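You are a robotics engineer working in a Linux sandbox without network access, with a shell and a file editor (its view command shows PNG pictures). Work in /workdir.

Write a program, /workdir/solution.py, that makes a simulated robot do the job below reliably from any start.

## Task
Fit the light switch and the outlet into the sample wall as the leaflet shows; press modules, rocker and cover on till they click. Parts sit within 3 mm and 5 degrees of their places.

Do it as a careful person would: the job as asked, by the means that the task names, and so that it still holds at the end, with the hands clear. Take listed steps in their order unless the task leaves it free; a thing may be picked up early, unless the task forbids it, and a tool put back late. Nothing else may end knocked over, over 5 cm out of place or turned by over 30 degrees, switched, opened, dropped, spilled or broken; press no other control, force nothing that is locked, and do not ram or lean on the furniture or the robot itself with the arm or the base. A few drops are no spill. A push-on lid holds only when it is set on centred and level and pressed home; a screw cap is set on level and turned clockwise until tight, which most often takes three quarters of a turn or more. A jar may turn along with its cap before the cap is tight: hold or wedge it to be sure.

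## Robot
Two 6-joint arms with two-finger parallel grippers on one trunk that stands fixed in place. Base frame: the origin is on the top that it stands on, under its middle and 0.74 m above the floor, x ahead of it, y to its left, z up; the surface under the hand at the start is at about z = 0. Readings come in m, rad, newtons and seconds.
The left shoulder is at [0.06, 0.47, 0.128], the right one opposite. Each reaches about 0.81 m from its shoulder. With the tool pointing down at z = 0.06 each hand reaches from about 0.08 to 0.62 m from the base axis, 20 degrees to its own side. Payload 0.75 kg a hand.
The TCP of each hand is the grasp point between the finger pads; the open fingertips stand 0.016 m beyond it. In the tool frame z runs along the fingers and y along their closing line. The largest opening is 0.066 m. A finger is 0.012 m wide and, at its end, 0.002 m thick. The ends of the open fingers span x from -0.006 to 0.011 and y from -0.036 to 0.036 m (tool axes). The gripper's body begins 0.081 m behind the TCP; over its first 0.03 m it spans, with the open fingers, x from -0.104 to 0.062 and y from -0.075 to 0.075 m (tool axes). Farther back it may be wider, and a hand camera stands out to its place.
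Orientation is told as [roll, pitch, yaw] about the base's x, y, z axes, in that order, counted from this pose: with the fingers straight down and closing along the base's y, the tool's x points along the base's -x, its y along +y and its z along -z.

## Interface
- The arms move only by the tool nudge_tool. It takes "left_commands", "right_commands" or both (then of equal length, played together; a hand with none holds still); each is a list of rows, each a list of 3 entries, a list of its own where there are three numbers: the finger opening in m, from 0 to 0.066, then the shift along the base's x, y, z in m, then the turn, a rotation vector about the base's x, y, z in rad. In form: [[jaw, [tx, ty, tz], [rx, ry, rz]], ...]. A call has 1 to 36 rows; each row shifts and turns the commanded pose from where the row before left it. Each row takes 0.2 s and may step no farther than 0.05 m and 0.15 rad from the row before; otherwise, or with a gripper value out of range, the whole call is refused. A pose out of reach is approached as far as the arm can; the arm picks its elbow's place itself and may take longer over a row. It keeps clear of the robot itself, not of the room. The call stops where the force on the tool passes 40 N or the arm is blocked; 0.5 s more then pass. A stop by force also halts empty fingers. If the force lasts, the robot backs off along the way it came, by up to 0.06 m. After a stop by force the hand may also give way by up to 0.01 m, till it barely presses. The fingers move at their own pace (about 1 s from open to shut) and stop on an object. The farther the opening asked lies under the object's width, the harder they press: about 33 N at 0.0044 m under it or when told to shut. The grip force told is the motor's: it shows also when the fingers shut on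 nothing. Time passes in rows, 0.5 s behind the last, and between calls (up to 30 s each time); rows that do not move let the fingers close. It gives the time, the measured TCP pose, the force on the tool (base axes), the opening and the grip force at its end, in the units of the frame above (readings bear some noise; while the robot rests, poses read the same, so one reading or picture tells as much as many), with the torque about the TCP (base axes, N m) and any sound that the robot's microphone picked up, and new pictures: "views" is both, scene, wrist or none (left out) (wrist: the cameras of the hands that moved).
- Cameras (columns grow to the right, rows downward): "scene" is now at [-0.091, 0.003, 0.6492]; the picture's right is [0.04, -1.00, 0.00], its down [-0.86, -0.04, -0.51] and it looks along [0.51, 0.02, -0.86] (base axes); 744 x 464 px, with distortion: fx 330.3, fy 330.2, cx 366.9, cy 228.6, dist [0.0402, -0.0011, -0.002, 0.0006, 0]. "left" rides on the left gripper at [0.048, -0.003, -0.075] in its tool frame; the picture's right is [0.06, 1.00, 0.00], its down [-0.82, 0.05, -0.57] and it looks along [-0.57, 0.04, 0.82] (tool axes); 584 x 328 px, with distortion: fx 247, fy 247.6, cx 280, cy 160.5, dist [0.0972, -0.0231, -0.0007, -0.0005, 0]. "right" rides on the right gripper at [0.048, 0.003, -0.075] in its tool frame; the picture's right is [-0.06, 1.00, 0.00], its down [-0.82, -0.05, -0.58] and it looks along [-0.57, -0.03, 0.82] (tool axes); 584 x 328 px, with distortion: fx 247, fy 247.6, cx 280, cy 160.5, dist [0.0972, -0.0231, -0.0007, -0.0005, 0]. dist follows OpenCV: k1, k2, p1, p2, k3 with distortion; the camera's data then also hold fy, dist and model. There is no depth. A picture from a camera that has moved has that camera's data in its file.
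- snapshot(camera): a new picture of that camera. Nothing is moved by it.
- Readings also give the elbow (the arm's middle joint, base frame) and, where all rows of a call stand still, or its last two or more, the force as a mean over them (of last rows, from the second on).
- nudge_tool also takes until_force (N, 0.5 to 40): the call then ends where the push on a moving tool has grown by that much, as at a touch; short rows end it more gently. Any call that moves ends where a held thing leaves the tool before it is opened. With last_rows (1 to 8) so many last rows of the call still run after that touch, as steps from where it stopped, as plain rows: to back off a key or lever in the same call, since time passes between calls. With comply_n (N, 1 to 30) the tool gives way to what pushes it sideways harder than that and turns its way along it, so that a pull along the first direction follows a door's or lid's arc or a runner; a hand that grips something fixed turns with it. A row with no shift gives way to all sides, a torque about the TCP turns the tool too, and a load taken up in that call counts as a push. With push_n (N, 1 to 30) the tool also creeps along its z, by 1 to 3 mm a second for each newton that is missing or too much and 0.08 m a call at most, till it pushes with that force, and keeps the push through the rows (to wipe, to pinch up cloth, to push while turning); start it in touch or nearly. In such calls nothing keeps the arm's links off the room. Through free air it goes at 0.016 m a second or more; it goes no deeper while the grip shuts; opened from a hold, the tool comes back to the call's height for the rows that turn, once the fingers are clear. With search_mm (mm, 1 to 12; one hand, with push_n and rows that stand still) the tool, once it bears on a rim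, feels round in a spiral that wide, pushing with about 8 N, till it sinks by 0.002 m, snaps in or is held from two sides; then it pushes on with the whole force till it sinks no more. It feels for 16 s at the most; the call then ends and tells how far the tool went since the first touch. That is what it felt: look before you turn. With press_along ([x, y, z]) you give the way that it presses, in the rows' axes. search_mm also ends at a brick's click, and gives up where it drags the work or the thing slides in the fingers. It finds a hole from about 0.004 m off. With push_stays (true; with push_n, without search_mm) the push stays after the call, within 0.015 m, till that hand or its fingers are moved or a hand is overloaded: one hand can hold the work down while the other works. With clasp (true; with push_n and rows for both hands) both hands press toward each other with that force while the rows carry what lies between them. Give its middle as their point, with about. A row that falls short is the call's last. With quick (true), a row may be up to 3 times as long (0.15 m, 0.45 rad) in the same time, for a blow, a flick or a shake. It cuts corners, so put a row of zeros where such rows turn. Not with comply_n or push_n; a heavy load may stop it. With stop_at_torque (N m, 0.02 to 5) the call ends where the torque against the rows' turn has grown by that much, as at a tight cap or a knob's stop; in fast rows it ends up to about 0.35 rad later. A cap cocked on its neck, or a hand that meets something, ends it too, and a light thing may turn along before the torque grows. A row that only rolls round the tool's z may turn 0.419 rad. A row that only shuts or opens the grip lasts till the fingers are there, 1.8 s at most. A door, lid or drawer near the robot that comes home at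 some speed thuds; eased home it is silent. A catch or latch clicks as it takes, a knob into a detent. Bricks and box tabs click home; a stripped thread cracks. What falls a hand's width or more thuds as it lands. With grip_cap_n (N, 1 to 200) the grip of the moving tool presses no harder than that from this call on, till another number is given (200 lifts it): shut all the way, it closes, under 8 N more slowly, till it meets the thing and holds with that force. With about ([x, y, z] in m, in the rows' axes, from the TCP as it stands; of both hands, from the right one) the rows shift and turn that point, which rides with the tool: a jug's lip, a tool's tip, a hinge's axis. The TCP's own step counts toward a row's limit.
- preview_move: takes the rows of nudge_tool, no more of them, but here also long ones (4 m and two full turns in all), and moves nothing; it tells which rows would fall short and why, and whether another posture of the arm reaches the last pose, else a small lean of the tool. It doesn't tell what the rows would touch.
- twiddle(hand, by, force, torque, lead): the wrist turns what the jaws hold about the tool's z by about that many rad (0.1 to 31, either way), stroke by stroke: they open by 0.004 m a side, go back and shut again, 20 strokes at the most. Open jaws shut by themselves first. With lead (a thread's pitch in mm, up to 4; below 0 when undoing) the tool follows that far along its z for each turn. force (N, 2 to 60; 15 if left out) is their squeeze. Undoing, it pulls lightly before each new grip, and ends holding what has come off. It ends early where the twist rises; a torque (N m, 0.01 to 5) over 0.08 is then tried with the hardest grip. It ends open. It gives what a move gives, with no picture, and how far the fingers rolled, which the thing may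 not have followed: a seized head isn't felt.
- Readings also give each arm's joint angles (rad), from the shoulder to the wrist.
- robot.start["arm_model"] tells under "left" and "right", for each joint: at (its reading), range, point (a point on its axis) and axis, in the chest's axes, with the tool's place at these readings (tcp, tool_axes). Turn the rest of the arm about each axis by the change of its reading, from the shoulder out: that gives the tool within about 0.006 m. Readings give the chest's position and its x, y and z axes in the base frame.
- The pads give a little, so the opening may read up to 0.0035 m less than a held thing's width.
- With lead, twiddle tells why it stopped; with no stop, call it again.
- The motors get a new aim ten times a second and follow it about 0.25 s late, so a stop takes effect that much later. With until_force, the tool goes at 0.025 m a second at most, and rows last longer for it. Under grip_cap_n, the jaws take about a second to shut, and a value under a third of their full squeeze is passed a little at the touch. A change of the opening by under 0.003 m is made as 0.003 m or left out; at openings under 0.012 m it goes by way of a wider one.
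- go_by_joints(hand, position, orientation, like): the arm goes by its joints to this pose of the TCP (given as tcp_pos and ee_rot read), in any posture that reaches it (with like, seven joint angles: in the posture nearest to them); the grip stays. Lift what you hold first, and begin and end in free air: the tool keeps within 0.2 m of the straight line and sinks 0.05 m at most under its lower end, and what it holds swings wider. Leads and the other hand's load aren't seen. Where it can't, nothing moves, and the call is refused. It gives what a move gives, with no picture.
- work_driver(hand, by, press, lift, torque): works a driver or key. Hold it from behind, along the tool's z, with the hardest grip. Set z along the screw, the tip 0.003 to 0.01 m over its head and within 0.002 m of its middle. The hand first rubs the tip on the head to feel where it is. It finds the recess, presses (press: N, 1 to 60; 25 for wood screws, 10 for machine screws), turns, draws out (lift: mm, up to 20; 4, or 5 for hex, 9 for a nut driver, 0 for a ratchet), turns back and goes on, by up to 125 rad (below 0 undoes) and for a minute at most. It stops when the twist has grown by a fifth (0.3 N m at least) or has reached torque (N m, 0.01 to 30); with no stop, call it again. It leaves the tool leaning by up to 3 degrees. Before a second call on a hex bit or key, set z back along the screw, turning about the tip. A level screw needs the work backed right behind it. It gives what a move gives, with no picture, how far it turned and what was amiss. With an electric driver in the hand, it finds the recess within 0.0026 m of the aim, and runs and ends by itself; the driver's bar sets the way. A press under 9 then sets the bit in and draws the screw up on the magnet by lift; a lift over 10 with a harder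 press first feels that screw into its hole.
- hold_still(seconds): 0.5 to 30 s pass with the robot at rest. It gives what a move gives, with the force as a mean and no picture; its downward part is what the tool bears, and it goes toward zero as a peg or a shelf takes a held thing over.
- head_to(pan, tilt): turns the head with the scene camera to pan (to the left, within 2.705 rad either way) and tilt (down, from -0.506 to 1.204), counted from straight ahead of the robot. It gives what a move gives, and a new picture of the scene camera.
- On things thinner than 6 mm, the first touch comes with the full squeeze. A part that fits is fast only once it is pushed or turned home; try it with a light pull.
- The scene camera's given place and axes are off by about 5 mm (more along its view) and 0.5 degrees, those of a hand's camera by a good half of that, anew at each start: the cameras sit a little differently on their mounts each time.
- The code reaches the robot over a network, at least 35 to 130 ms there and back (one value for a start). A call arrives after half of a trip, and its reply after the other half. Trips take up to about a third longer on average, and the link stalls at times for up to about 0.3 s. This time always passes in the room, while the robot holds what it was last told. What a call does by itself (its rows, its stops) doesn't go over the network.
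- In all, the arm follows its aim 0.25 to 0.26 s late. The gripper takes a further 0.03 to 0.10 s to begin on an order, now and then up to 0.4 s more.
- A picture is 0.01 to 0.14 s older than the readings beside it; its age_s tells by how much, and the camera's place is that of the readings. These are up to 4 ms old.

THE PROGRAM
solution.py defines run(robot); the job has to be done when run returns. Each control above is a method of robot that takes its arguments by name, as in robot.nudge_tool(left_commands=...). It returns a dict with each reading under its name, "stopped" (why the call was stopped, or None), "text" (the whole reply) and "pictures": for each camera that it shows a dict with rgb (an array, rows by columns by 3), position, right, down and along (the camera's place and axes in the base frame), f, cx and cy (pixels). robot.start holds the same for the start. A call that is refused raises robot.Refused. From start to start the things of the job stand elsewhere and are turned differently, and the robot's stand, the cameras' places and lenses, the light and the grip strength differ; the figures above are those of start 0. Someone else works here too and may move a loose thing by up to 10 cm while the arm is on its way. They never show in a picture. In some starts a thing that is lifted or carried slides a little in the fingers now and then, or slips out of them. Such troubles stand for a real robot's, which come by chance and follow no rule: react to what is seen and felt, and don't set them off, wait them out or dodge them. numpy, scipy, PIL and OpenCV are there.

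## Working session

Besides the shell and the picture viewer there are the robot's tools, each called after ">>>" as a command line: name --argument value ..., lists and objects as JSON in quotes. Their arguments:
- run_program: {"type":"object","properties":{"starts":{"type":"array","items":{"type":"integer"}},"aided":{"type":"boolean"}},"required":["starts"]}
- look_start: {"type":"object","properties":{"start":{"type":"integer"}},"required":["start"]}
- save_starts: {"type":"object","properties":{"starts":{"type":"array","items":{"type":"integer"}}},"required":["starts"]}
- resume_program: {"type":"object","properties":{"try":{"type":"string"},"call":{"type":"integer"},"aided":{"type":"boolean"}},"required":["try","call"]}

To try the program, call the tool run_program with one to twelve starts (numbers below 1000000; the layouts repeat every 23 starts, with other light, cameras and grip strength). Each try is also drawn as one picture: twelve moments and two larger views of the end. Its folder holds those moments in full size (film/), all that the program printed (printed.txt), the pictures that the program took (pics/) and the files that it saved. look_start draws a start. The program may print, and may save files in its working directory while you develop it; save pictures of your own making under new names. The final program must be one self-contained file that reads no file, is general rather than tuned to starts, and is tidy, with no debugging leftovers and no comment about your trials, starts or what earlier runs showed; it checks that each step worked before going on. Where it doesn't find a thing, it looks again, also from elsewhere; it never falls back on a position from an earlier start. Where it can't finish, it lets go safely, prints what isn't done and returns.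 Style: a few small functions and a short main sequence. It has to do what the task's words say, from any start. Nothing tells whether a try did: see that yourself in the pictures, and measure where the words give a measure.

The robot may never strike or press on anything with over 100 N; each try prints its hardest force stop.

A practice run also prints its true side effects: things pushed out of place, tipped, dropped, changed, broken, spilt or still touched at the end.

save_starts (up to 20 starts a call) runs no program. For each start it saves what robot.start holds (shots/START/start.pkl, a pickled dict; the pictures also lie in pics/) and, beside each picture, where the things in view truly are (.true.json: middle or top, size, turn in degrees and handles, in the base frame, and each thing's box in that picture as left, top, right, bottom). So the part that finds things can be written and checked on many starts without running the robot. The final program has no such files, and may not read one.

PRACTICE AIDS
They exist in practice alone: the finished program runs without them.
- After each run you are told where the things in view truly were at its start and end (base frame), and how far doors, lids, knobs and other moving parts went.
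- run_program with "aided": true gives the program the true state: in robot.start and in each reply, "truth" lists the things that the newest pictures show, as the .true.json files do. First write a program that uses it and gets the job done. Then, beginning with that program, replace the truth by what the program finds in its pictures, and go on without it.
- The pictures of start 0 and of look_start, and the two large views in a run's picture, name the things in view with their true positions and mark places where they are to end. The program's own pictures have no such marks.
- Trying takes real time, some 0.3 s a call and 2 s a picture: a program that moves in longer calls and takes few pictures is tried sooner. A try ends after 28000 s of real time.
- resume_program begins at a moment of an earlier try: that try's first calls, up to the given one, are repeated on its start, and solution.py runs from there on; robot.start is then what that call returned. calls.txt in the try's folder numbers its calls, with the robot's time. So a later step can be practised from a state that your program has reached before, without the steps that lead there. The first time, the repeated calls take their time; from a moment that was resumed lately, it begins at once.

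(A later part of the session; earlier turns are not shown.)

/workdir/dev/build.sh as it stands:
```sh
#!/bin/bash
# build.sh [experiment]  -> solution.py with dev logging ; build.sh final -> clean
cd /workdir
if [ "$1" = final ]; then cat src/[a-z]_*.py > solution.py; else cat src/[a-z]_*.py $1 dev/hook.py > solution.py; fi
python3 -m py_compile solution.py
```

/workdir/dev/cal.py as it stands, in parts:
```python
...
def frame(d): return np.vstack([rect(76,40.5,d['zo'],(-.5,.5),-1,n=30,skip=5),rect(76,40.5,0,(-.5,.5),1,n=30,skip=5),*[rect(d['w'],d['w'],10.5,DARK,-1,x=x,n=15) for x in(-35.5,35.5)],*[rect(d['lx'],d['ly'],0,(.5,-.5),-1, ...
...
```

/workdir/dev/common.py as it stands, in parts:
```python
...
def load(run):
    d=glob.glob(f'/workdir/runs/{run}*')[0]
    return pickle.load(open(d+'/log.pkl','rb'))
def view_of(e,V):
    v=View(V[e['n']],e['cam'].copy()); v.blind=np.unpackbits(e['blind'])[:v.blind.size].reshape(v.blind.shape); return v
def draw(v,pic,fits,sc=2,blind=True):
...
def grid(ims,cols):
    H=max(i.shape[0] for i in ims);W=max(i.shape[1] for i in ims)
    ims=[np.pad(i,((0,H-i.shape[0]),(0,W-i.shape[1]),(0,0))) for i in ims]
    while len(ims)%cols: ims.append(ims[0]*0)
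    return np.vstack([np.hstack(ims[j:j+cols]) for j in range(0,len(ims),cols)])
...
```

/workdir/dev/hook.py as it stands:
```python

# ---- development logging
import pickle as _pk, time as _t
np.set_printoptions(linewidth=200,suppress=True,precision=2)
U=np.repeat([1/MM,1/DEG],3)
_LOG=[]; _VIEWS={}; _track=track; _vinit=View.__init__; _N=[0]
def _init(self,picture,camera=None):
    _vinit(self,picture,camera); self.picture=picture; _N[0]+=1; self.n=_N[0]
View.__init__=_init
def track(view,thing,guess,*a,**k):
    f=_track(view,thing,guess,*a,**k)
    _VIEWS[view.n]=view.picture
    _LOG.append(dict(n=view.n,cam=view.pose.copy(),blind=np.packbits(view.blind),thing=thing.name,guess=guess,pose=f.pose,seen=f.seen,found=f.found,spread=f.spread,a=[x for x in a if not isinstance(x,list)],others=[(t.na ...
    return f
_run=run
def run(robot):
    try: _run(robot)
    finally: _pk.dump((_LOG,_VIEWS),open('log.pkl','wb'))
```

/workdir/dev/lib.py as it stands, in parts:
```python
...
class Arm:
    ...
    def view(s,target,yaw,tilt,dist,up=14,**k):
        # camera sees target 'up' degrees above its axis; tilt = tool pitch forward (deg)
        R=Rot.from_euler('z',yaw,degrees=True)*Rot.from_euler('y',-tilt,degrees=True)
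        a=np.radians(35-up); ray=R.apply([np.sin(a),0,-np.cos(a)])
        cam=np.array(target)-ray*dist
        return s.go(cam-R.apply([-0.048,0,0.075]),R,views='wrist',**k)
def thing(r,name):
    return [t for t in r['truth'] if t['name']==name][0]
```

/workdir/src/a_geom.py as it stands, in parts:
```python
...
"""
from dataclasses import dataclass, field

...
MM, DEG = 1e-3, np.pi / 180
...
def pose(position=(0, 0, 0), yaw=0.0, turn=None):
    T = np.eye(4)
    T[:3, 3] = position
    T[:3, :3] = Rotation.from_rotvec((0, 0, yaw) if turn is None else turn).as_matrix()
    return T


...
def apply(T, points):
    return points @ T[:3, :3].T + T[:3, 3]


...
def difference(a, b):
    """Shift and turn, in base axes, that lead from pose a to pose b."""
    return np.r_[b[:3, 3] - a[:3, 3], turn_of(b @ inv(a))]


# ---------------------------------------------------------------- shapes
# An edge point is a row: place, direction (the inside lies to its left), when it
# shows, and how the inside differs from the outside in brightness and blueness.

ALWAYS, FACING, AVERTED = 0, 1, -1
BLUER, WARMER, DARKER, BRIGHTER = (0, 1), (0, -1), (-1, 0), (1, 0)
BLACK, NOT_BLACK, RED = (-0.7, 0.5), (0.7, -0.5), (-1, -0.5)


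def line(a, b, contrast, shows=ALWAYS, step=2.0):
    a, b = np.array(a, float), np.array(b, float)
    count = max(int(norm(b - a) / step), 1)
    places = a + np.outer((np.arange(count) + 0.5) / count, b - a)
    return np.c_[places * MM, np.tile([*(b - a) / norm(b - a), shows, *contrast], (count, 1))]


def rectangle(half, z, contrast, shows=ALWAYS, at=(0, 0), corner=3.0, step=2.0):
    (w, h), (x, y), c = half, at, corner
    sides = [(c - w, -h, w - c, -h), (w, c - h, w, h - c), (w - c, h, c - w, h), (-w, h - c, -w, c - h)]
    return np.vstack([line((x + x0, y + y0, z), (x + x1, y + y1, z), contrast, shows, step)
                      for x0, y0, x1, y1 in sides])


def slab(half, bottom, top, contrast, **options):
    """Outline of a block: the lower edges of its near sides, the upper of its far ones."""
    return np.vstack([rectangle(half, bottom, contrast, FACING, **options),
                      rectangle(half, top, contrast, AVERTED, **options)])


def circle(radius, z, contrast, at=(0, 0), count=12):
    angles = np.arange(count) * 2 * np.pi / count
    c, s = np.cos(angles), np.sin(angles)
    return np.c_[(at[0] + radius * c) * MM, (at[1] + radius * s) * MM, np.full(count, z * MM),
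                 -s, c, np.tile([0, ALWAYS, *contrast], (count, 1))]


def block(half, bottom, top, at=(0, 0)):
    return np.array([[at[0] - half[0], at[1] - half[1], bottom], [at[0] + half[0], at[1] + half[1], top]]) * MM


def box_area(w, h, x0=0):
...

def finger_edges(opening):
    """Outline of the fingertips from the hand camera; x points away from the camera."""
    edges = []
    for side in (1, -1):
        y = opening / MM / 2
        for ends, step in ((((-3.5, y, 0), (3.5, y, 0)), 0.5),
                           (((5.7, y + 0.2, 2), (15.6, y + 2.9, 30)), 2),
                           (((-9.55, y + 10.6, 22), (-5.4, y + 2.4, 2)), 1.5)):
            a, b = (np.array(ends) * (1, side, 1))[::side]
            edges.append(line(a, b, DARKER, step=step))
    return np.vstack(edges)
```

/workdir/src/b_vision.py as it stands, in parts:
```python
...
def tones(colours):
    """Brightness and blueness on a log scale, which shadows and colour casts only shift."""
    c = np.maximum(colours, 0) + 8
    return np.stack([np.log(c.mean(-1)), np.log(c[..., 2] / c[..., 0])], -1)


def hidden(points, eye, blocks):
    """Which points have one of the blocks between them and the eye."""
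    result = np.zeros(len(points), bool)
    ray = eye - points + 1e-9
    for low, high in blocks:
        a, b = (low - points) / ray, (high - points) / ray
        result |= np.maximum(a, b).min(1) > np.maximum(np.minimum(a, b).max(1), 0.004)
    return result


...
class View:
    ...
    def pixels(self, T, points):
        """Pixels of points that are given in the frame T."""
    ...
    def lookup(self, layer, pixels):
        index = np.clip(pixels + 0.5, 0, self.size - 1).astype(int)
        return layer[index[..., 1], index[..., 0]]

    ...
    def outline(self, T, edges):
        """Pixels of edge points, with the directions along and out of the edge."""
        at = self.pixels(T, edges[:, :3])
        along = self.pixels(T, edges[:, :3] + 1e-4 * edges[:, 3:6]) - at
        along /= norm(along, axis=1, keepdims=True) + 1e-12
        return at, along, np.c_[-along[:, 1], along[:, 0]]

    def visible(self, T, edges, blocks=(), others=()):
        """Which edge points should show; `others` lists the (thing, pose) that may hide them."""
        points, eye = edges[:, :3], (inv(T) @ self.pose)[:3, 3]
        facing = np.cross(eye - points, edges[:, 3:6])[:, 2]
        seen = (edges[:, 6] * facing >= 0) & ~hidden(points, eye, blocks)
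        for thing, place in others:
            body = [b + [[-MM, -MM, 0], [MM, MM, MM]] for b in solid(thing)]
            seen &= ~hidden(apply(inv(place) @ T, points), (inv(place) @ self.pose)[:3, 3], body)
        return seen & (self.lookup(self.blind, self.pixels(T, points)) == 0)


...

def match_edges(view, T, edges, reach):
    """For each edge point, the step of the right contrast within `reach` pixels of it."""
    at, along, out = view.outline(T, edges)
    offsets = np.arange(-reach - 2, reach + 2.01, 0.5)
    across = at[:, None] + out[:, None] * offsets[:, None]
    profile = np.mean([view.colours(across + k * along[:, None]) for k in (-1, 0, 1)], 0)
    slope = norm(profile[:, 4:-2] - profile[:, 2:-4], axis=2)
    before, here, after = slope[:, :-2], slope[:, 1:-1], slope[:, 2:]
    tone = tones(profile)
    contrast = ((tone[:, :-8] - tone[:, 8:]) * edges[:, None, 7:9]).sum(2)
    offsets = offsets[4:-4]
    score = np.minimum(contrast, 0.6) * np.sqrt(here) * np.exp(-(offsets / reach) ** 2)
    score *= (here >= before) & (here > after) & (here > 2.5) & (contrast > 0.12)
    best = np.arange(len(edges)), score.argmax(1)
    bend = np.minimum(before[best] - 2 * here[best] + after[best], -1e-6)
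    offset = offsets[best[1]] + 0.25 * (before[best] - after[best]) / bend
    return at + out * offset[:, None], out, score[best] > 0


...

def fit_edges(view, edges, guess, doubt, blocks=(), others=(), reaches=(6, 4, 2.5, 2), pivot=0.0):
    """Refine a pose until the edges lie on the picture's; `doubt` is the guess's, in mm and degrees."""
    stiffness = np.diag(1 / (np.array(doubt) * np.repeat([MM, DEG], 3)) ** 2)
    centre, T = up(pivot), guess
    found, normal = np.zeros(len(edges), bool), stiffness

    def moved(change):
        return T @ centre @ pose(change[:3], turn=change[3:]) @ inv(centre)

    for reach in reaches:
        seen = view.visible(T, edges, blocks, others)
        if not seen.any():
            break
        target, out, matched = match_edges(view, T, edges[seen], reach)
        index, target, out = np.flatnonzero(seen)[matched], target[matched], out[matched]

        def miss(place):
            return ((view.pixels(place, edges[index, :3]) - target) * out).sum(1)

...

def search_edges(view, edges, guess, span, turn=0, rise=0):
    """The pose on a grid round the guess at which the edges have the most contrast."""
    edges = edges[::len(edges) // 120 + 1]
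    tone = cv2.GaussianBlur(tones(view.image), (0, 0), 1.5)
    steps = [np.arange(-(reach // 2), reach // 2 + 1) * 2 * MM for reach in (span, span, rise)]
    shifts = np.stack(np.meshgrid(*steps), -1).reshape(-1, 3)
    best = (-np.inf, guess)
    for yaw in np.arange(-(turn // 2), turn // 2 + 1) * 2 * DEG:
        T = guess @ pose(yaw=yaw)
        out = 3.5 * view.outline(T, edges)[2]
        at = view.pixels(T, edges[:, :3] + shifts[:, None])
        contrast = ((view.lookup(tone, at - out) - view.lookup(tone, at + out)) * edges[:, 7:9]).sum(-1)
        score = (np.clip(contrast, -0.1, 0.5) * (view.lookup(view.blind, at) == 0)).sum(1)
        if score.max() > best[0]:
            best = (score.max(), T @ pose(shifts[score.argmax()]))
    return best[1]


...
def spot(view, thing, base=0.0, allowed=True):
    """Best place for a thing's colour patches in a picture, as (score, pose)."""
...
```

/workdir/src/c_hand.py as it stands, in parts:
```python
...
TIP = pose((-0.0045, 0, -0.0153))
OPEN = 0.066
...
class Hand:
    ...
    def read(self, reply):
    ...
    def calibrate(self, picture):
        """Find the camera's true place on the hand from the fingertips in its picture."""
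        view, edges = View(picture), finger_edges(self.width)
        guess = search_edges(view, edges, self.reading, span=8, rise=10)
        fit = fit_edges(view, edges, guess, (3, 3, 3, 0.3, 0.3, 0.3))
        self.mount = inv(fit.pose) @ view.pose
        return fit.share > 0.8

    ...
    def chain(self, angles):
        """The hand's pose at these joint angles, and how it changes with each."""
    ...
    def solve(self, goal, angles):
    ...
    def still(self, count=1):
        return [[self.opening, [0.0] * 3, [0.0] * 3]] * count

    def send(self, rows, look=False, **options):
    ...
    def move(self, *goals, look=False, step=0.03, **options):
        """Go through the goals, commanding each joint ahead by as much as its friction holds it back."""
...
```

View /workdir/dev/a.png

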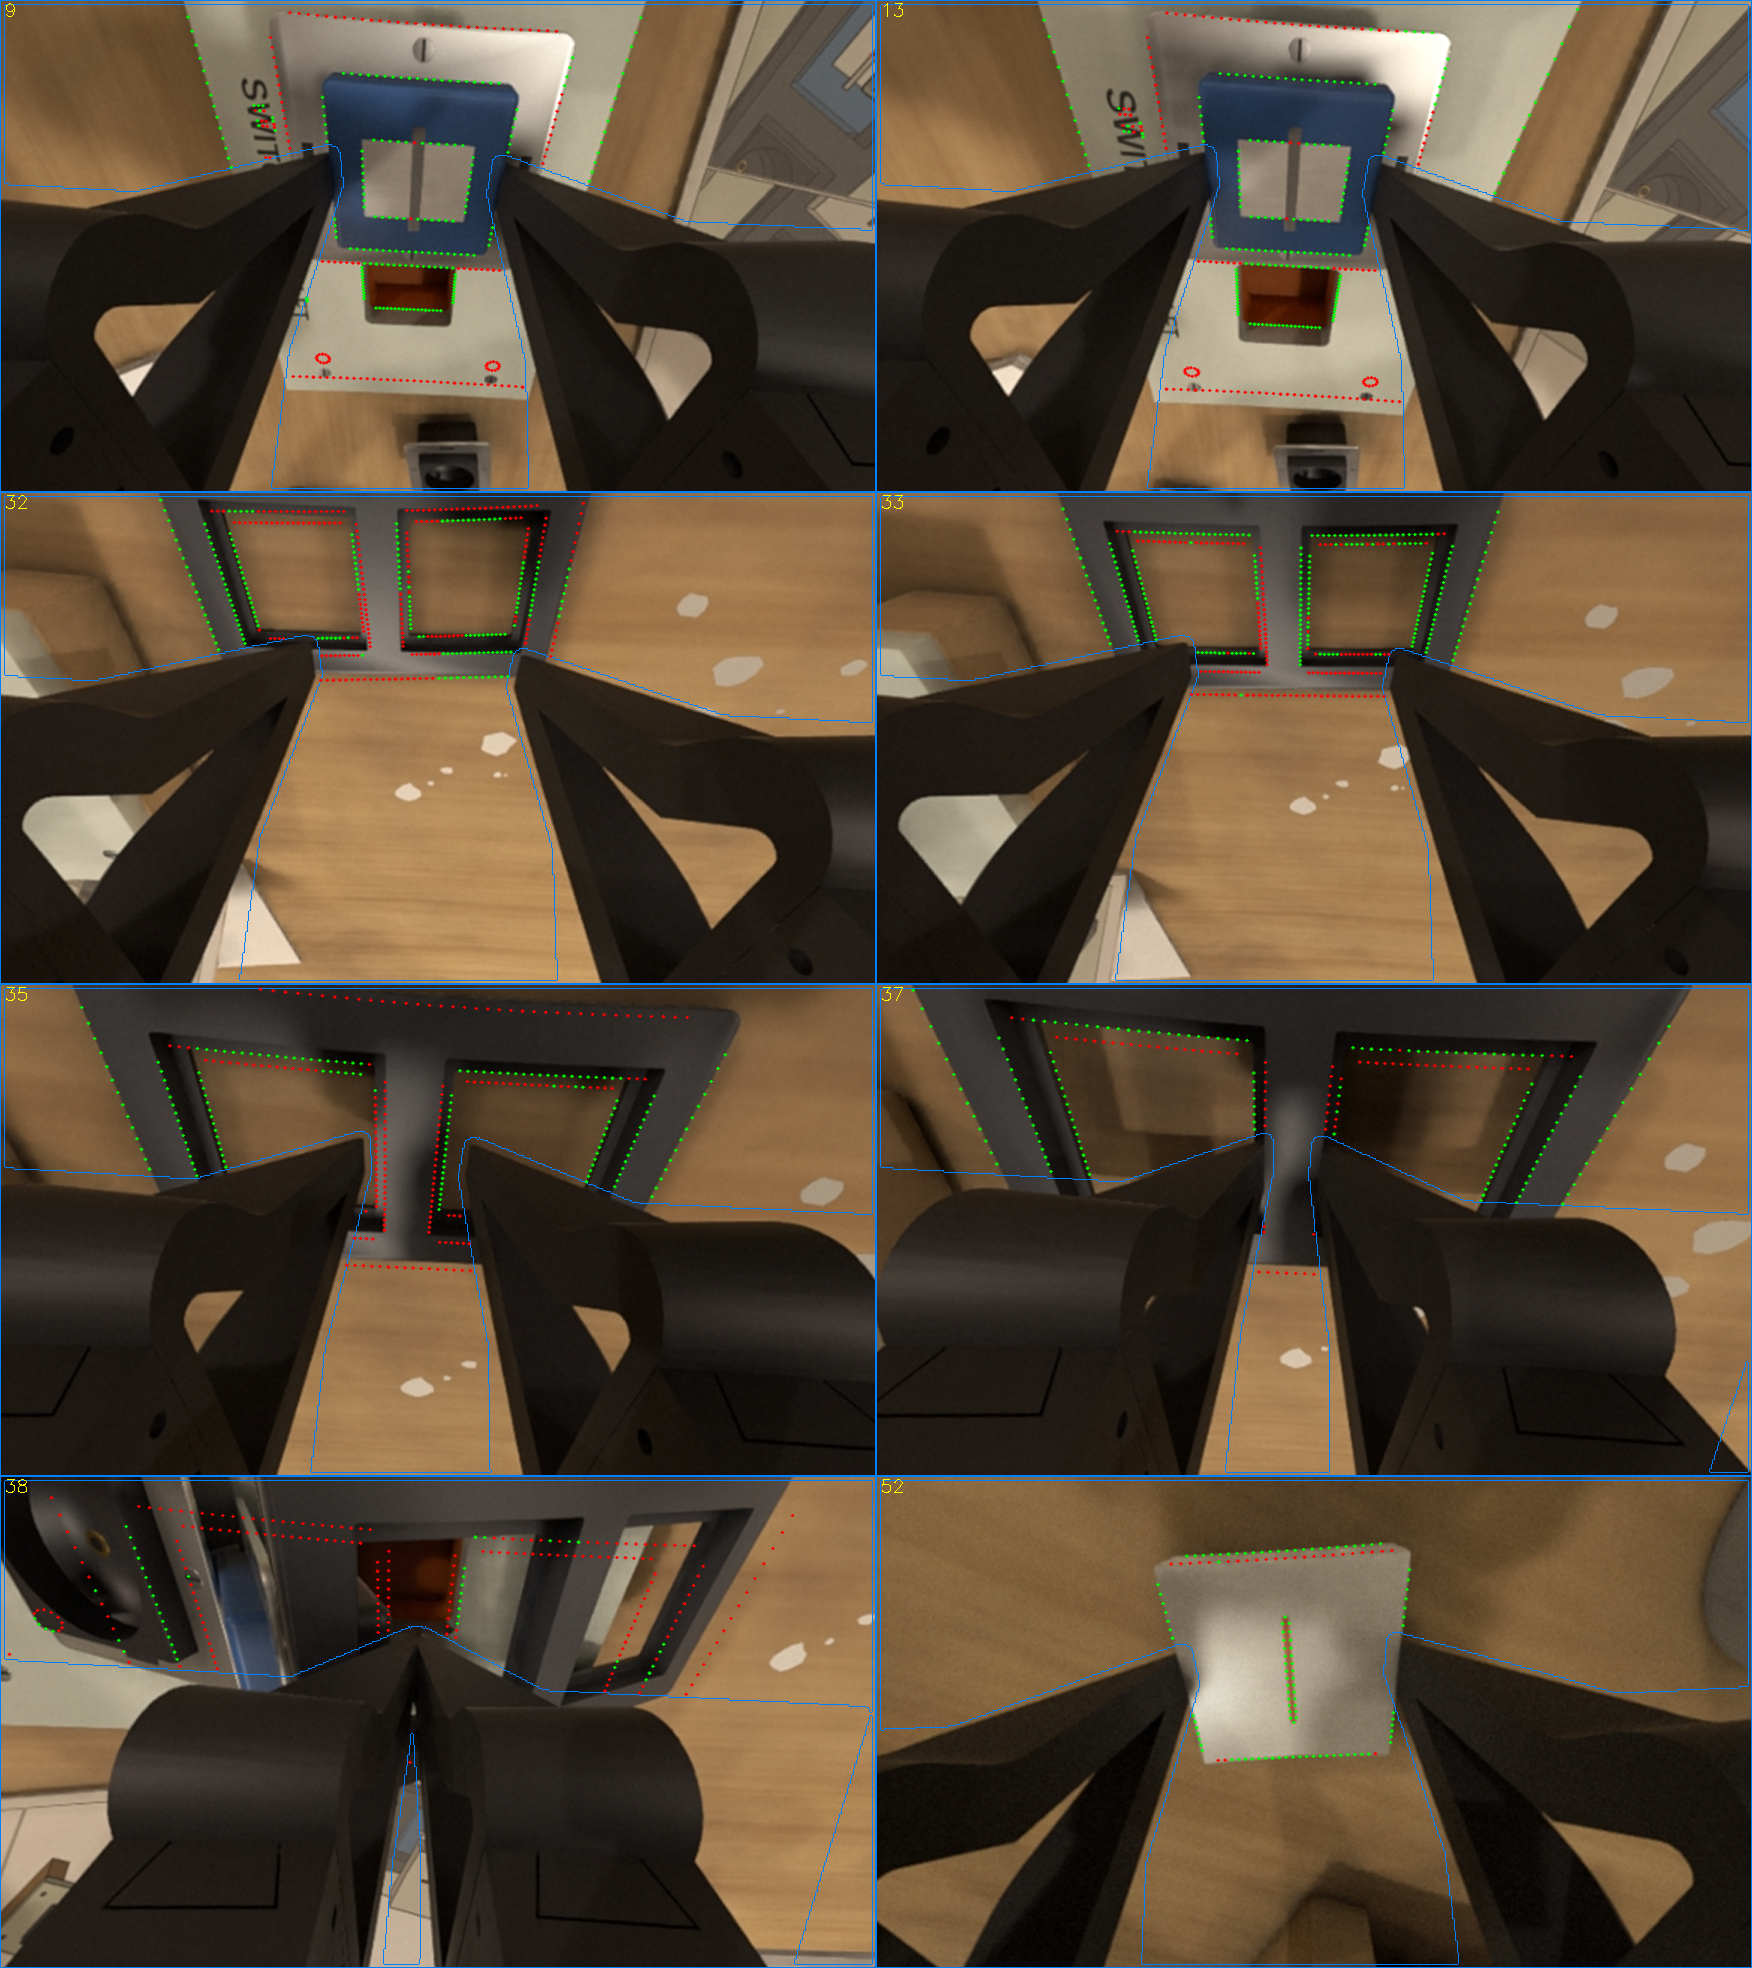

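```bash
cd /workdir
python3 - <<'EOF'
p='/workdir/src/a_geom.py'; s=open(p).read()
a=s.index('# ---------------------------------------------------------------- shapes'); b=s.index('def finger_edges')
s=s[:a]+'''# ---------------------------------------------------------------- shapes
# An edge point is a row: place, direction (the inside lies to its left), the range
# of slants at which it shows (above 0: seen from its outside), and how the inside
# differs from the outside in brightness and blueness.

ALWAYS, FACING, AVERTED = (-99, 99), (0, 99), (-99, 0)
BLUER, WARMER, DARKER, BRIGHTER, RED, EITHER = (0, 1), (0, -1), (-1, 0), (1, 0), (-1, -0.5), (0, 0)


def line(a, b, contrast, shows=ALWAYS, step=2.0):
    a, b = np.array(a, float), np.array(b, float)
    count = max(int(norm(b - a) / step), 1)
    places = a + np.outer((np.arange(count) + 0.5) / count, b - a)
    return np.c_[places * MM, np.tile([*(b - a) / norm(b - a), *shows, *contrast], (count, 1))]


def rectangle(half, z, contrast, shows=ALWAYS, at=(0, 0), corner=3.0, step=2.0):
    (w, h), (x, y), c = half, at, corner
    sides = [(c - w, -h, w - c, -h), (w, c - h, w, h - c), (w - c, h, c - w, h), (-w, h - c, -w, c - h)]
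    return np.vstack([line((x + x0, y + y0, z), (x + x1, y + y1, z), contrast, shows, step)
                      for x0, y0, x1, y1 in sides])


def slab(half, bottom, top, contrast, **options):
    """Outline of a block: the lower edges of its near sides, the upper of its far ones."""
    return np.vstack([rectangle(half, bottom, contrast, FACING, **options),
                      rectangle(half, top, contrast, AVERTED, **options)])


def circle(radius, z, contrast, at=(0, 0), count=12):
    angles = np.arange(count) * 2 * np.pi / count
    c, s = np.cos(angles), np.sin(angles)
    return np.c_[(at[0] + radius * c) * MM, (at[1] + radius * s) * MM, np.full(count, z * MM),
                 -s, c, np.tile([0, *ALWAYS, *contrast], (count, 1))]


def block(half, bottom, top, at=(0, 0)):
    return np.array([[at[0] - half[0], at[1] - half[1], bottom], [at[0] + half[0], at[1] + half[1], top]]) * MM


def box_area(w, h, x0=0):
    """Area of a box, or of the two boxes at -x0 and x0."""
    return lambda x, y: (abs(abs(x) - x0) < w) & (abs(y) < h)


def band_area(w, h, width):
    return lambda x, y: box_area(w + width, h + width)(x, y) & ~box_area(w, h)(x, y)


@dataclass(eq=False)
class Thing:
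    """Its x runs along the wall's long side when it is fitted; z = 0 is its foot."""
    name: str
    half: tuple             # half length and width
    top: float              # height
    rim: list               # edges against the background, with their contrast on wood
    marks: list             # edges within it
    key: list               # edges that tell its x from its y
    blocks: list            # its body
    patches: list           # (colour, area) as seen from above
    grip_z: float = 0       # height of the fingertips on it
    grip_widths: tuple = ()  # width between the fingers along its y and its x, 0 if unfit
    seat: tuple = ()        # place of its foot on the wall
    entry: float = 0        # height over the seat at which it enters the opening

    def edges(self, on_wood=True):
        rim = np.vstack(self.rim)
        rim[:, 8:] *= on_wood
        return np.vstack([rim, *self.marks, *self.key])


WALL_HEIGHT = 0.0525
BAYS = ((-35.5, 0), (35.5, 0))
LETTERING = (
    [line((x + s * 0.95, -58 - s * 2.5, 0), (x + s * 0.95, -58 + s * 2.5, 0), DARKER, step=1.6)
     for x in (-38.65, -32.95, -18.25, -12.25, 21.8, 27.5, 33.15, 38.65, 46.25, 56.75) for s in (-1, 1)]
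    + [line((x + 3, -53.6, 0), (x - 3, -53.6, 0), DARKER, step=1.2) for x in (-32.9, 33.1, 48.7, 56.7)])
SLOTS = [rectangle((6, 1.4), 27.7, DARKER, at=(0, y), corner=0.5) for y in (-30.1, 30.1)]
MODULE = dict(half=(35, 35), top=36, rim=[slab((35, 35), 27, 27.7, BLUER, corner=4)],
              blocks=[block((24, 23), 0, 35), block((35, 35), 26.5, 27.7)], grip_z=28.7, grip_widths=(46, 48), entry=26)

WALL = Thing(
    "wall", (120, 75), 0,
    rim=[slab((119.8, 74.9), -12.5, 0, BLUER, step=4)],
    marks=[*[rectangle((26.4, 23.4), 0, RED, at=bay, corner=5) for bay in BAYS], *LETTERING,
           *[circle(3.8, 0, DARKER, (x, y)) for x in (-103.1, 103.1) for y in (-50, 50)]],
    key=[], blocks=[block((120, 75), -WALL_HEIGHT / MM, 0)],
    patches=[("pale", band_area(68, 30, 42)), ("red", box_area(22, 16, 35.5)), ("wood", band_area(126, 81, 10))])
SWITCH = Thing(
    "switch module", **MODULE, seat=(-35.5, 0, -26.3),
    marks=[slab((23.9, 23), 27.7, 34.6, BLUER)], key=[rectangle((11.1, 14.1), 36, WARMER, corner=2), *SLOTS],
    patches=[("blue", band_area(14, 14, 8)), ("neutral", band_area(25, 25, 7)), ("wood", band_area(40, 40, 8))])
OUTLET = Thing(
    "outlet module", **MODULE, seat=(35.5, 0, -26.3),
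    marks=[slab((24, 23), 27.7, 35.1, DARKER)], key=SLOTS,
    patches=[("dark", box_area(21, 21)), ("neutral", band_area(25, 25, 7)), ("wood", band_area(40, 40, 8))])
FRAME = Thing(
    "frame", (76, 40.5), 10.5,
    rim=[slab((76, 40.5), 0, 10.3, BLUER, corner=5, step=3),
         *[rectangle(half, z, WARMER, shows, at=bay) for bay in BAYS
           for half, z, shows in (((24.5, 23.5), 0, FACING), ((24.5, 23.5), 2.6, AVERTED),
                                  ((27.9, 27.9), 10.5, (0.65, 99)))]],
    marks=[rectangle((27.9, 27.9), 10.5, DARKER, (-99, 0.2), at=bay) for bay in BAYS], key=[],
    blocks=[block((76, 6.25), 0, 10.5, (0, y)) for y in (-34.25, 34.25)]
    + [block((w, 40.5), 0, 10.5, (x, 0)) for x, w in ((-69.75, 6.25), (0, 7.5), (69.75, 6.25))],
    patches=[("neutral", band_area(65, 30, 9)), ("neutral", box_area(6, 28)), ("wood", box_area(18, 18, 35.5)),
             ("wood", band_area(84, 48, 8))],
    grip_z=4.5, grip_widths=(0, 15), seat=(0, 0, 1.4), entry=7.5)
ROCKER = Thing(
    "rocker", (27.5, 27.5), 11,
    rim=[rectangle((27.5, 27.5), 11, BLUER, AVERTED), rectangle((27, 27), 0, BLUER, FACING)],
    marks=[rectangle((27.5, 27.5), 11, BRIGHTER, (0.4, 99))],
    key=[rectangle((15, 0.8), 11, RED, corner=0.5)], blocks=[block((27.5, 27.5), 0, 11)],
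    patches=[("pale", box_area(15, 15)), ("pale", band_area(17, 17, 8)), ("wood", band_area(33, 33, 8))],
    grip_z=5, grip_widths=(55, 55), seat=(-35.5, 0, 4.3), entry=8)
COVER = Thing(
    "cover", (27.5, 27.5), 20,
    rim=[rectangle((27.5, 27.5), 20, BLUER, AVERTED), rectangle((27.3, 27.3), 10.8, BLUER, FACING)],
    marks=[rectangle((27.5, 27.5), 20, BRIGHTER, (0.4, 99)), circle(19.1, 20, DARKER, count=40)],
    key=[circle(2.5, 2, DARKER, (x, 0), 10) for x in (-9.5, 9.5)],
    blocks=[block((27.5, 4.5), 11, 20, (0, y)) for y in (-23, 23)]
    + [block((4.5, 27.5), 11, 20, (x, 0)) for x in (-23, 23)],
    patches=[("grey", box_area(12, 12)), ("pale", band_area(19, 19, 7)), ("wood", band_area(33, 33, 8))],
    grip_z=14, grip_widths=(55, 55), seat=(35.5, 0, -5), entry=17)
PARTS = (SWITCH, OUTLET, FRAME, ROCKER, COVER)


def wall_with(parts):
    """The wall with these parts in their seats, as one thing."""
    shown = [FRAME] if FRAME in parts else parts
    marks = [part.edges(on_wood=False) + np.r_[part.seat, np.zeros(7)] * MM for part in shown]
    blocks = [b + np.array(part.seat) * MM for part in parts for b in part.blocks]
    return replace(WALL, marks=WALL.marks + marks, blocks=WALL.blocks + blocks)


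'''+s[b:]
s=s.replace("from dataclasses import dataclass, field","from dataclasses import dataclass, replace")
open(p,'w').write(s)
EOF
sed -n '/^def line/,/^def slab/p' src/a_geom.py | head -5; python3 - <<'EOF'
import numpy as np
# sign check of 'facing': edge along +x at y=-1 (inside to its left = +y); eye outside at y=-5, z=5
print(np.cross(np.array([0,-4,5.]),[1,0,0])[2])
EOF
```

```text
def line(a, b, contrast, shows=ALWAYS, step=2.0):
    a, b = np.array(a, float), np.array(b, float)
    count = max(int(norm(b - a) / step), 1)
    places = a + np.outer((np.arange(count) + 0.5) / count, b - a)
    return np.c_[places * MM, np.tile([*(b - a) / norm(b - a), *shows, *contrast], (count, 1))]
4.0
```

```bash
cd /workdir && python3 - <<'EOF'
p='/workdir/src/a_geom.py'; s=open(p).read()
s=s.replace("(((24.5, 23.5), 0, FACING), ((24.5, 23.5), 2.6, AVERTED),","(((24.5, 23.5), 0, AVERTED), ((24.5, 23.5), 2.6, FACING),")
open(p,'w').write(s)
p='/workdir/src/b_vision.py'; s=open(p).read()
a=s.index('    def visible('); b=s.index('def match_edges')
s=s[:a]+'''    def visible(self, T, edges, blocks=(), cover=None):
        """Which edge points should show; `cover` is a (thing, pose) that may hide them."""
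        points, eye = edges[:, :3], (inv(T) @ self.pose)[:3, 3]
        slant = np.cross(eye - points, edges[:, 3:6])[:, 2] / (eye - points)[:, 2]
        seen = (edges[:, 6] <= slant) & (slant <= edges[:, 7]) & ~hidden(points, eye, blocks, -0.6 * MM)
        if cover:
            into = inv(cover[1])
            seen &= ~hidden(apply(into @ T, points), (into @ self.pose)[:3, 3], cover[0].blocks, 1.5 * MM)
        return seen & (self.lookup(self.blind, self.pixels(T, points)) == 0)


def contrast_of(step, edges):
    """How well steps of tone agree with the contrast that each edge should have."""
    return np.where(edges[..., 8:].any(-1), (step * edges[..., 8:]).sum(-1), 0.8 * norm(step, axis=-1))


'''+s[b:]
s=s.replace('''def hidden(points, eye, blocks):
    """Which points have one of the blocks between them and the eye."""''','''def hidden(points, eye, blocks, margin):
    """Which points have one of the blocks, grown by a margin, between them and the eye."""''')
s=s.replace("a, b = (low - points) / ray, (high - points) / ray","a, b = (low - (margin, margin, 0) - points) / ray, (high + margin - points) / ray")
s=s.replace("contrast = ((tone[:, :-8] - tone[:, 8:]) * edges[:, None, 7:9]).sum(2)","contrast = contrast_of(tone[:, :-8] - tone[:, 8:], edges[:, None])")
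s=s.replace("def fit_edges(view, edges, guess, doubt, blocks=(), others=(),","def fit_edges(view, edges, guess, doubt, blocks=(), cover=None,").replace("view.visible(T, edges, blocks, others)","view.visible(T, edges, blocks, cover)")
a=s.index('def search_edges'); b=s.index('CELL = ')
s=s[:a]+'''def search_edges(view, edges, guess, span, turn=0, rise=0, count=1):
    """The few distinct poses on a grid round the guess at which the edges have the most contrast."""
    edges = edges[::len(edges) // 120 + 1]
    tone = cv2.GaussianBlur(tones(view.image), (0, 0), 1.5)
    steps = [np.arange(-(reach // 2), reach // 2 + 1) * 2 * MM for reach in (span, span, rise)]
    shifts = np.stack(np.meshgrid(*steps), -1).reshape(-1, 3)
    turned = [guess @ pose(yaw=yaw * 2 * DEG) for yaw in range(-(turn // 2), turn // 2 + 1)]
    scores = []
    for T in turned:
        out = 3.5 * view.outline(T, edges)[2]
        at = view.pixels(T, edges[:, :3] + shifts[:, None])
        contrast = contrast_of(view.lookup(tone, at - out) - view.lookup(tone, at + out), edges)
        scores.append((np.clip(contrast, -0.1, 0.5) * (view.lookup(view.blind, at) == 0)).sum(1))
    scores, best = np.array(scores), []
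    for _ in range(count):
        k, i = np.unravel_index(scores.argmax(), scores.shape)
        best.append(turned[k] @ pose(shifts[i]))
        scores[:, norm(shifts - shifts[i], axis=1) < 3.5 * MM] = -np.inf
    return best


def track(view, thing, guess, doubt=(4, 4, 4, 2, 2, 3), span=0, cover=None, on_wood=True):
    """Fit a thing near its guessed pose; if that fails, search over `span` mm."""
    edges = thing.edges(on_wood)

    def fit(start):
        return fit_edges(view, edges, start, doubt, thing.blocks, cover, pivot=thing.top * MM)

    fits = [fit(guess)]
    if span and fits[0].share < 0.9:
        shown = edges[view.visible(guess, edges, thing.blocks, cover)]
        fits += map(fit, search_edges(view, shown, guess, span, turn=6, count=4))
    best = max(fits, key=lambda f: f.share)
    return max(best, fit(best.pose), key=lambda f: f.share) if best.share < 0.9 else best


'''+s[b:]
open(p,'w').write(s)
p='/workdir/src/c_hand.py'; s=open(p).read()
s=s.replace("guess = search_edges(view, edges, self.reading, span=8, rise=10)","guess = search_edges(view, edges, self.reading, span=8, rise=10)[0]")
open(p,'w').write(s)
EOF
cat > dev/t1.py <<'EOF'
from common import *
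import time
L,V=load('010'); rng=np.random.default_rng(0); ims=[]
for n,thing,cov in ((9,WALL,SWITCH),(13,WALL,SWITCH),(32,FRAME,None),(33,FRAME,None),(34,FRAME,None),(35,FRAME,None),(36,FRAME,None),(37,FRAME,None),(48,ROCKER,None),(52,ROCKER,None),(64,COVER,None),(4,SWITCH,None)):
    es=[e for e in L if e['n']==n]; e=es[0]; v=view_of(e,V)
    cover=(cov,es[1]['pose']) if cov else None
    if cov: cover=(cov,v.pose@inv(es[1]['cam'])@es[1]['pose'])
    t=time.time(); f=track(v,thing,e['pose'],(8,8,6,3,3,5),span=24,cover=cover); t=time.time()-t
    ok=[]
    for k in range(10):
        g=f.pose@pose(rng.uniform(-1,1,3)*(0.015,0.015,0.004),turn=rng.uniform(-1,1,3)*(.03,.03,.08)); h=track(v,thing,g,(8,8,6,3,3,5),span=20,cover=cover)
        ok.append(round(float(h.share),2))
    print(n,thing.name,round(f.share,2),difference(e['pose'],f.pose)*U,round(t,2),ok, 'spot %.2f'%spot(v,thing)[0] if not cov else '')
    ims.append(draw(v,V[n],[(thing.edges(),f.pose,f.seen,f.found)],1.5))
cv2.imwrite('dev/a.png',grid([ims[i] for i in (0,1,2,3,5,7,8,10)],2))
EOF
python3 dev/t1.py
```

```text
9 wall 0.99 [  0.59 -11.47   0.65  -0.24   0.4   -0.14] 0.15 [0.99, 0.99, 0.99, 0.99, 0.99, 0.99, 0.99, 0.99, 0.99, 0.99] 
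13 wall 0.99 [  0.02 -14.6   -0.12   0.17   0.03   0.01] 0.15 [0.99, 0.99, 0.99, 0.99, 0.99, 0.99, 0.99, 0.99, 0.99, 0.94] 
32 frame 0.93 [-1.78 -0.44  0.33  0.65  3.47 -2.09] 0.02 [0.93, 0.93, 0.93, 0.93, 0.93, 0.93, 0.93, 0.93, 0.93, 0.93] spot 0.23
33 frame 0.94 [-3.13 -0.19  0.06  0.01  0.52 -0.07] 0.03 [0.94, 0.94, 0.94, 0.94, 0.94, 0.94, 0.94, 0.94, 0.94, 0.94] spot 0.28
34 frame 0.93 [-0.    0.01 -0.01 -0.03  0.03 -0.02] 0.03 [0.93, 0.93, 0.93, 0.93, 0.93, 0.93, 0.93, 0.93, 0.93, 0.93] spot 0.10
35 frame 0.89 [-2.71 -0.15 -0.07 -0.08  0.31 -0.04] 0.23 [0.89, 0.89, 0.89, 0.89, 0.89, 0.89, 0.91, 0.89, 0.89, 0.89] spot 0.09
36 frame 0.83 [-3.04 -0.18 -0.05 -0.04  0.28 -0.01] 0.23 [0.83, 0.74, 0.83, 0.83, 0.83, 0.73, 0.83, 0.83, 0.83, 0.73] spot 0.07
37 frame 0.98 [-2.99 -0.29 -0.03  0.15  0.15  0.02] 0.21 [0.97, 0.98, 0.98, 0.83, 0.97, 0.97, 0.98, 0.83, 0.97, 0.83] spot 0.02
48 rocker 0.99 [-0.01  0.08  0.14  0.21  0.55 -0.07] 0.02 [0.99, 0.99, 0.99, 0.99, 0.99, 0.99, 0.98, 0.99, 0.99, 0.99] spot 0.75
52 rocker 0.95 [ 0.01  0.01  0.02  0.13 -0.15  0.  ] 0.02 [0.96, 0.96, 0.95, 0.96, 0.95, 0.96, 0.96, 0.96, 0.95, 0.95] spot 0.45
64 cover 0.99 [ 0.04  0.1   0.09  0.18 -0.59  0.02] 0.02 [0.99, 0.98, 0.99, 0.98, 0.99, 0.98, 0.99, 0.99, 0.99, 0.98] spot 0.70
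4 switch module 0.92 [-0.01 -0.08  0.01 -0.14  0.05 -0.02] 0.02 [0.93, 0.92, 0.92, 0.92, 0.93, 0.93, 0.93, 0.93, 0.92, 0.92] spot 0.65
```

View /workdir/dev/a.png

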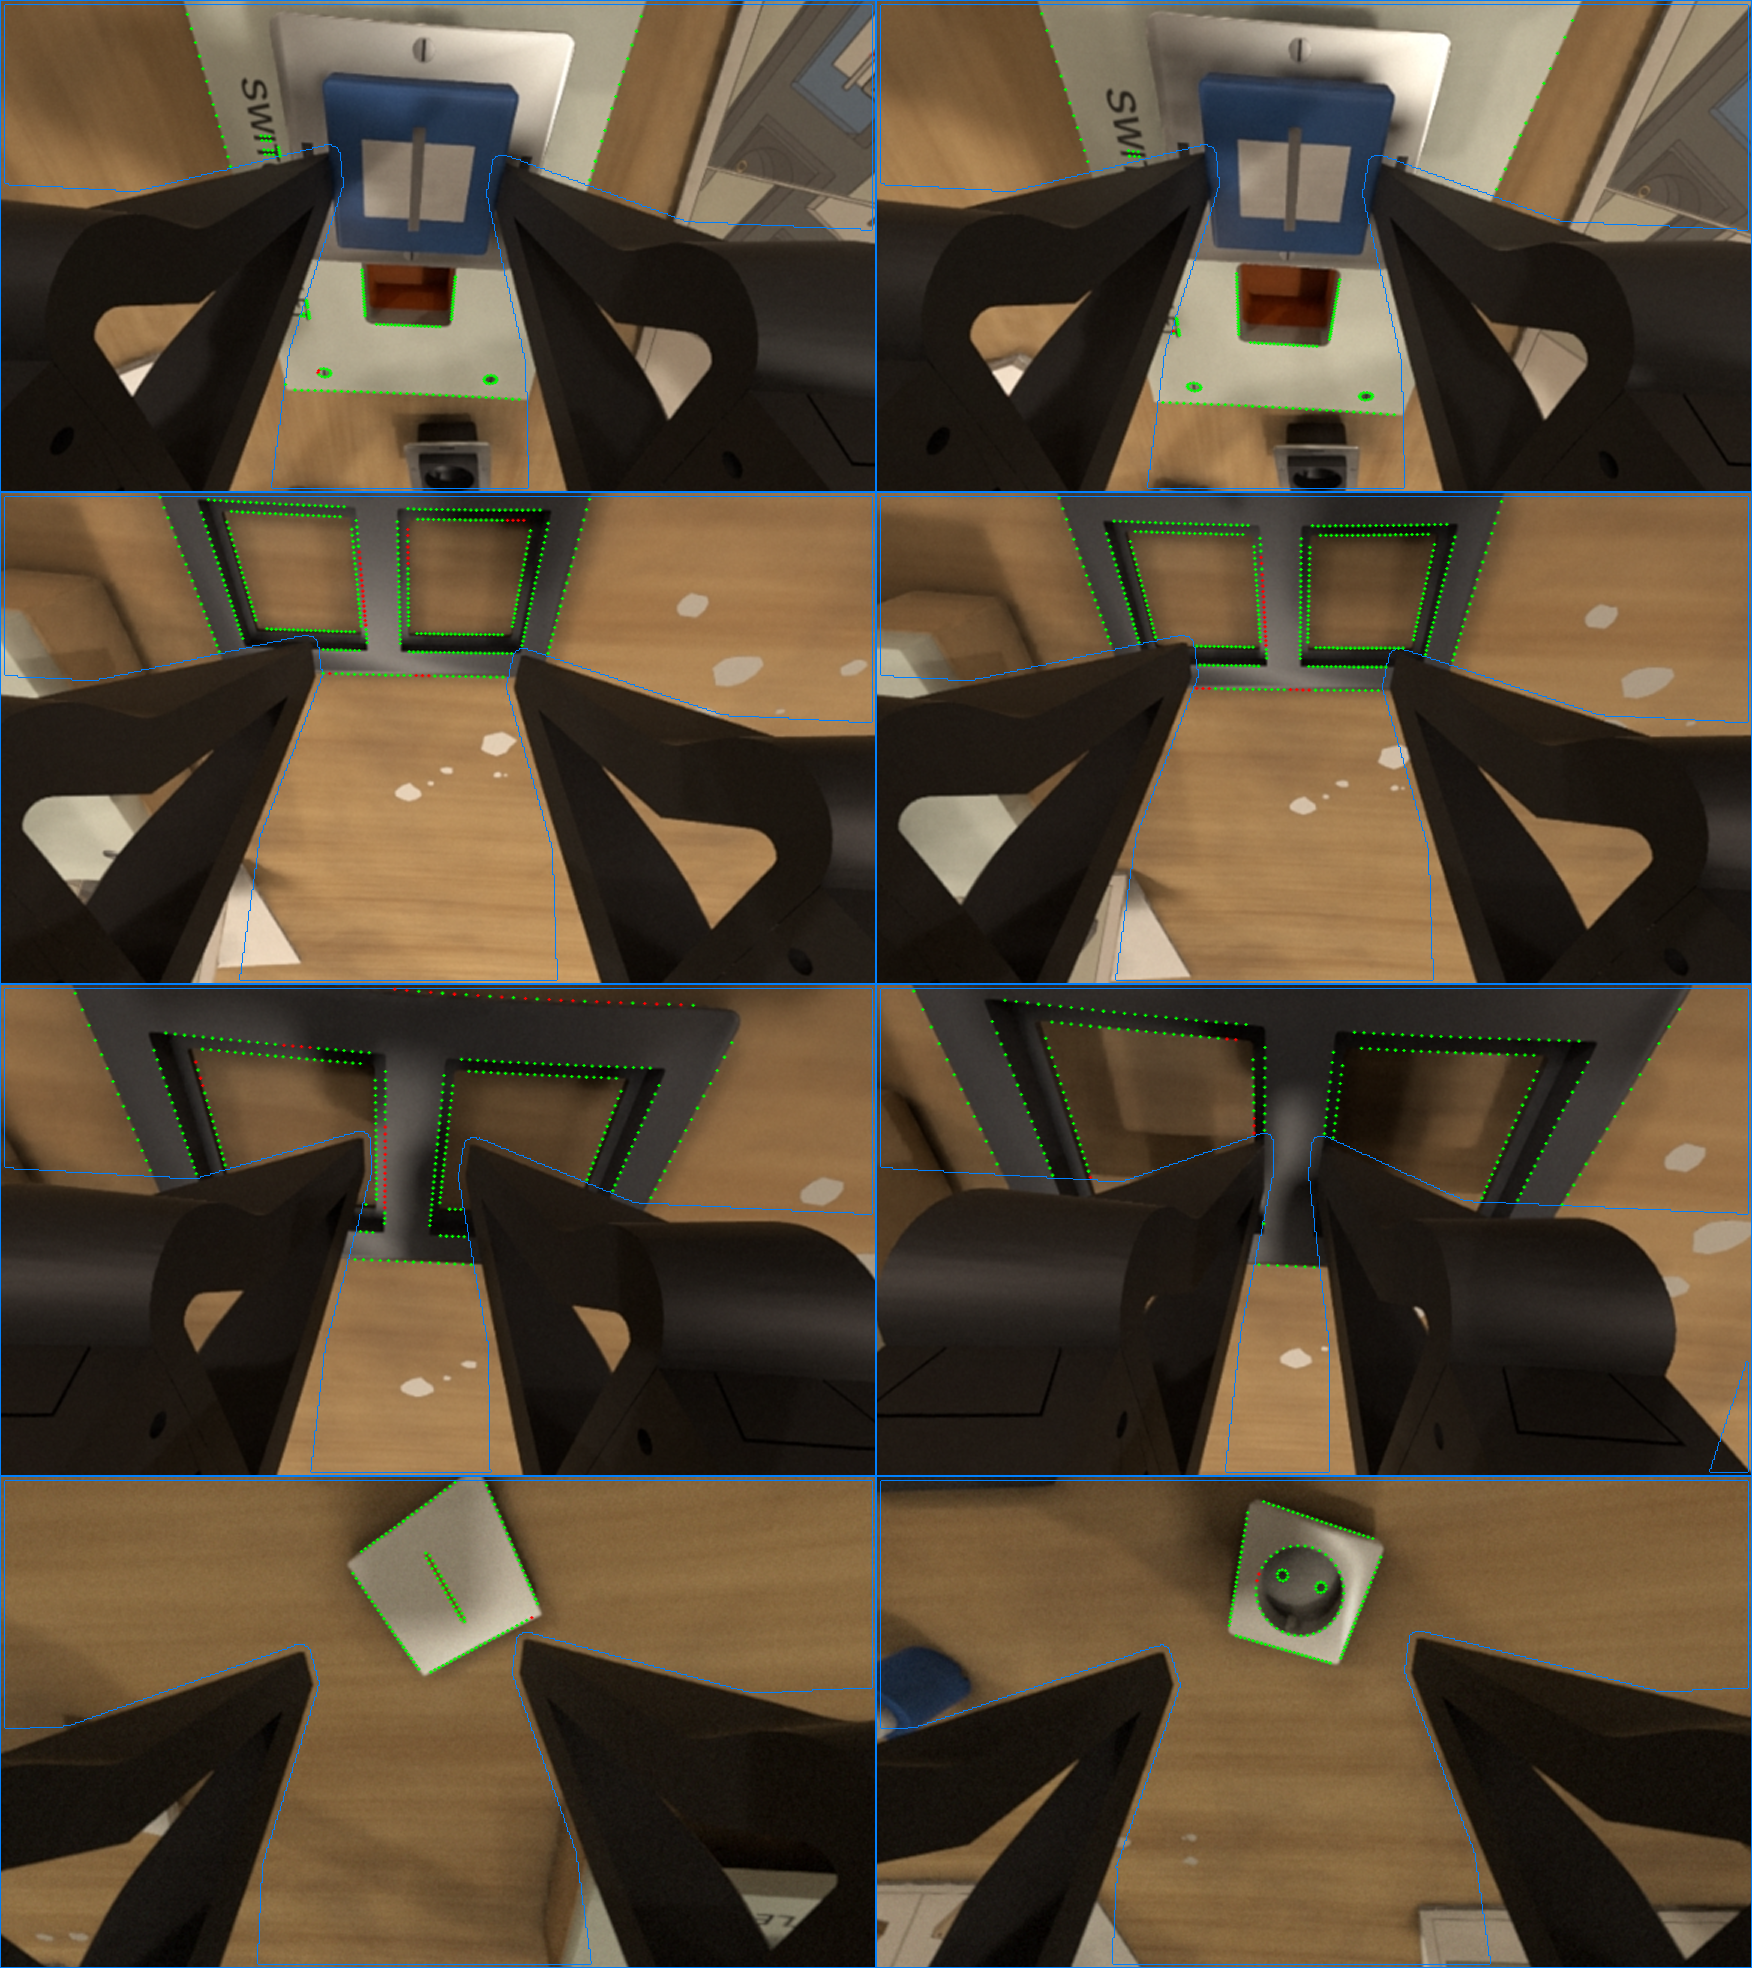

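```bash
cd /workdir && cat > dev/exp2.py <<'EOF'

def run(robot):
    hands={s:Hand(robot,s) for s in ('left','right')}
    rng=np.random.default_rng(1); D=[]
    for s,sg in (('right',-1),('left',1)):
        h=hands[s]
        for G in (pose((0.3,0.0,0.16),-sg*1.2),pose((0.25,0.25*sg,0.14))):
            h.move(G); C=h.reading@inv(TIP); rec=[]
            for k in range(24):
                d=rng.normal(size=6)*np.repeat([0.006,0.015],3)*rng.choice([0.3,1,2]); d-=0.3*difference(G@inv(TIP),C)
                h.send([[OPEN,(d[:3]/3).tolist(),(d[3:]/3).tolist()]]*3+h.still(2*(k%2)))
                p=C[:3,3]+d[:3]; C=pose(turn=d[3:])@C; C[:3,3]=p
                J=h.chain(h.angles)[1]; F=np.array(h.reply[s+'_force']); M=np.array(h.reply[s+'_moment'])+np.cross((h.reading@inv(TIP))[:3,3]-h.reading[:3,3],F)
                rec.append(np.r_[h.solve(C@TIP,h.angles),h.angles,J.T@np.r_[F,M]])
            D.append(np.array(rec))
        h.move(pose((0.3,0.4*sg,0.24)))
    np.save('id.npy',D)
EOF
dev/build.sh dev/exp2.py
```

```text
(no output)
```

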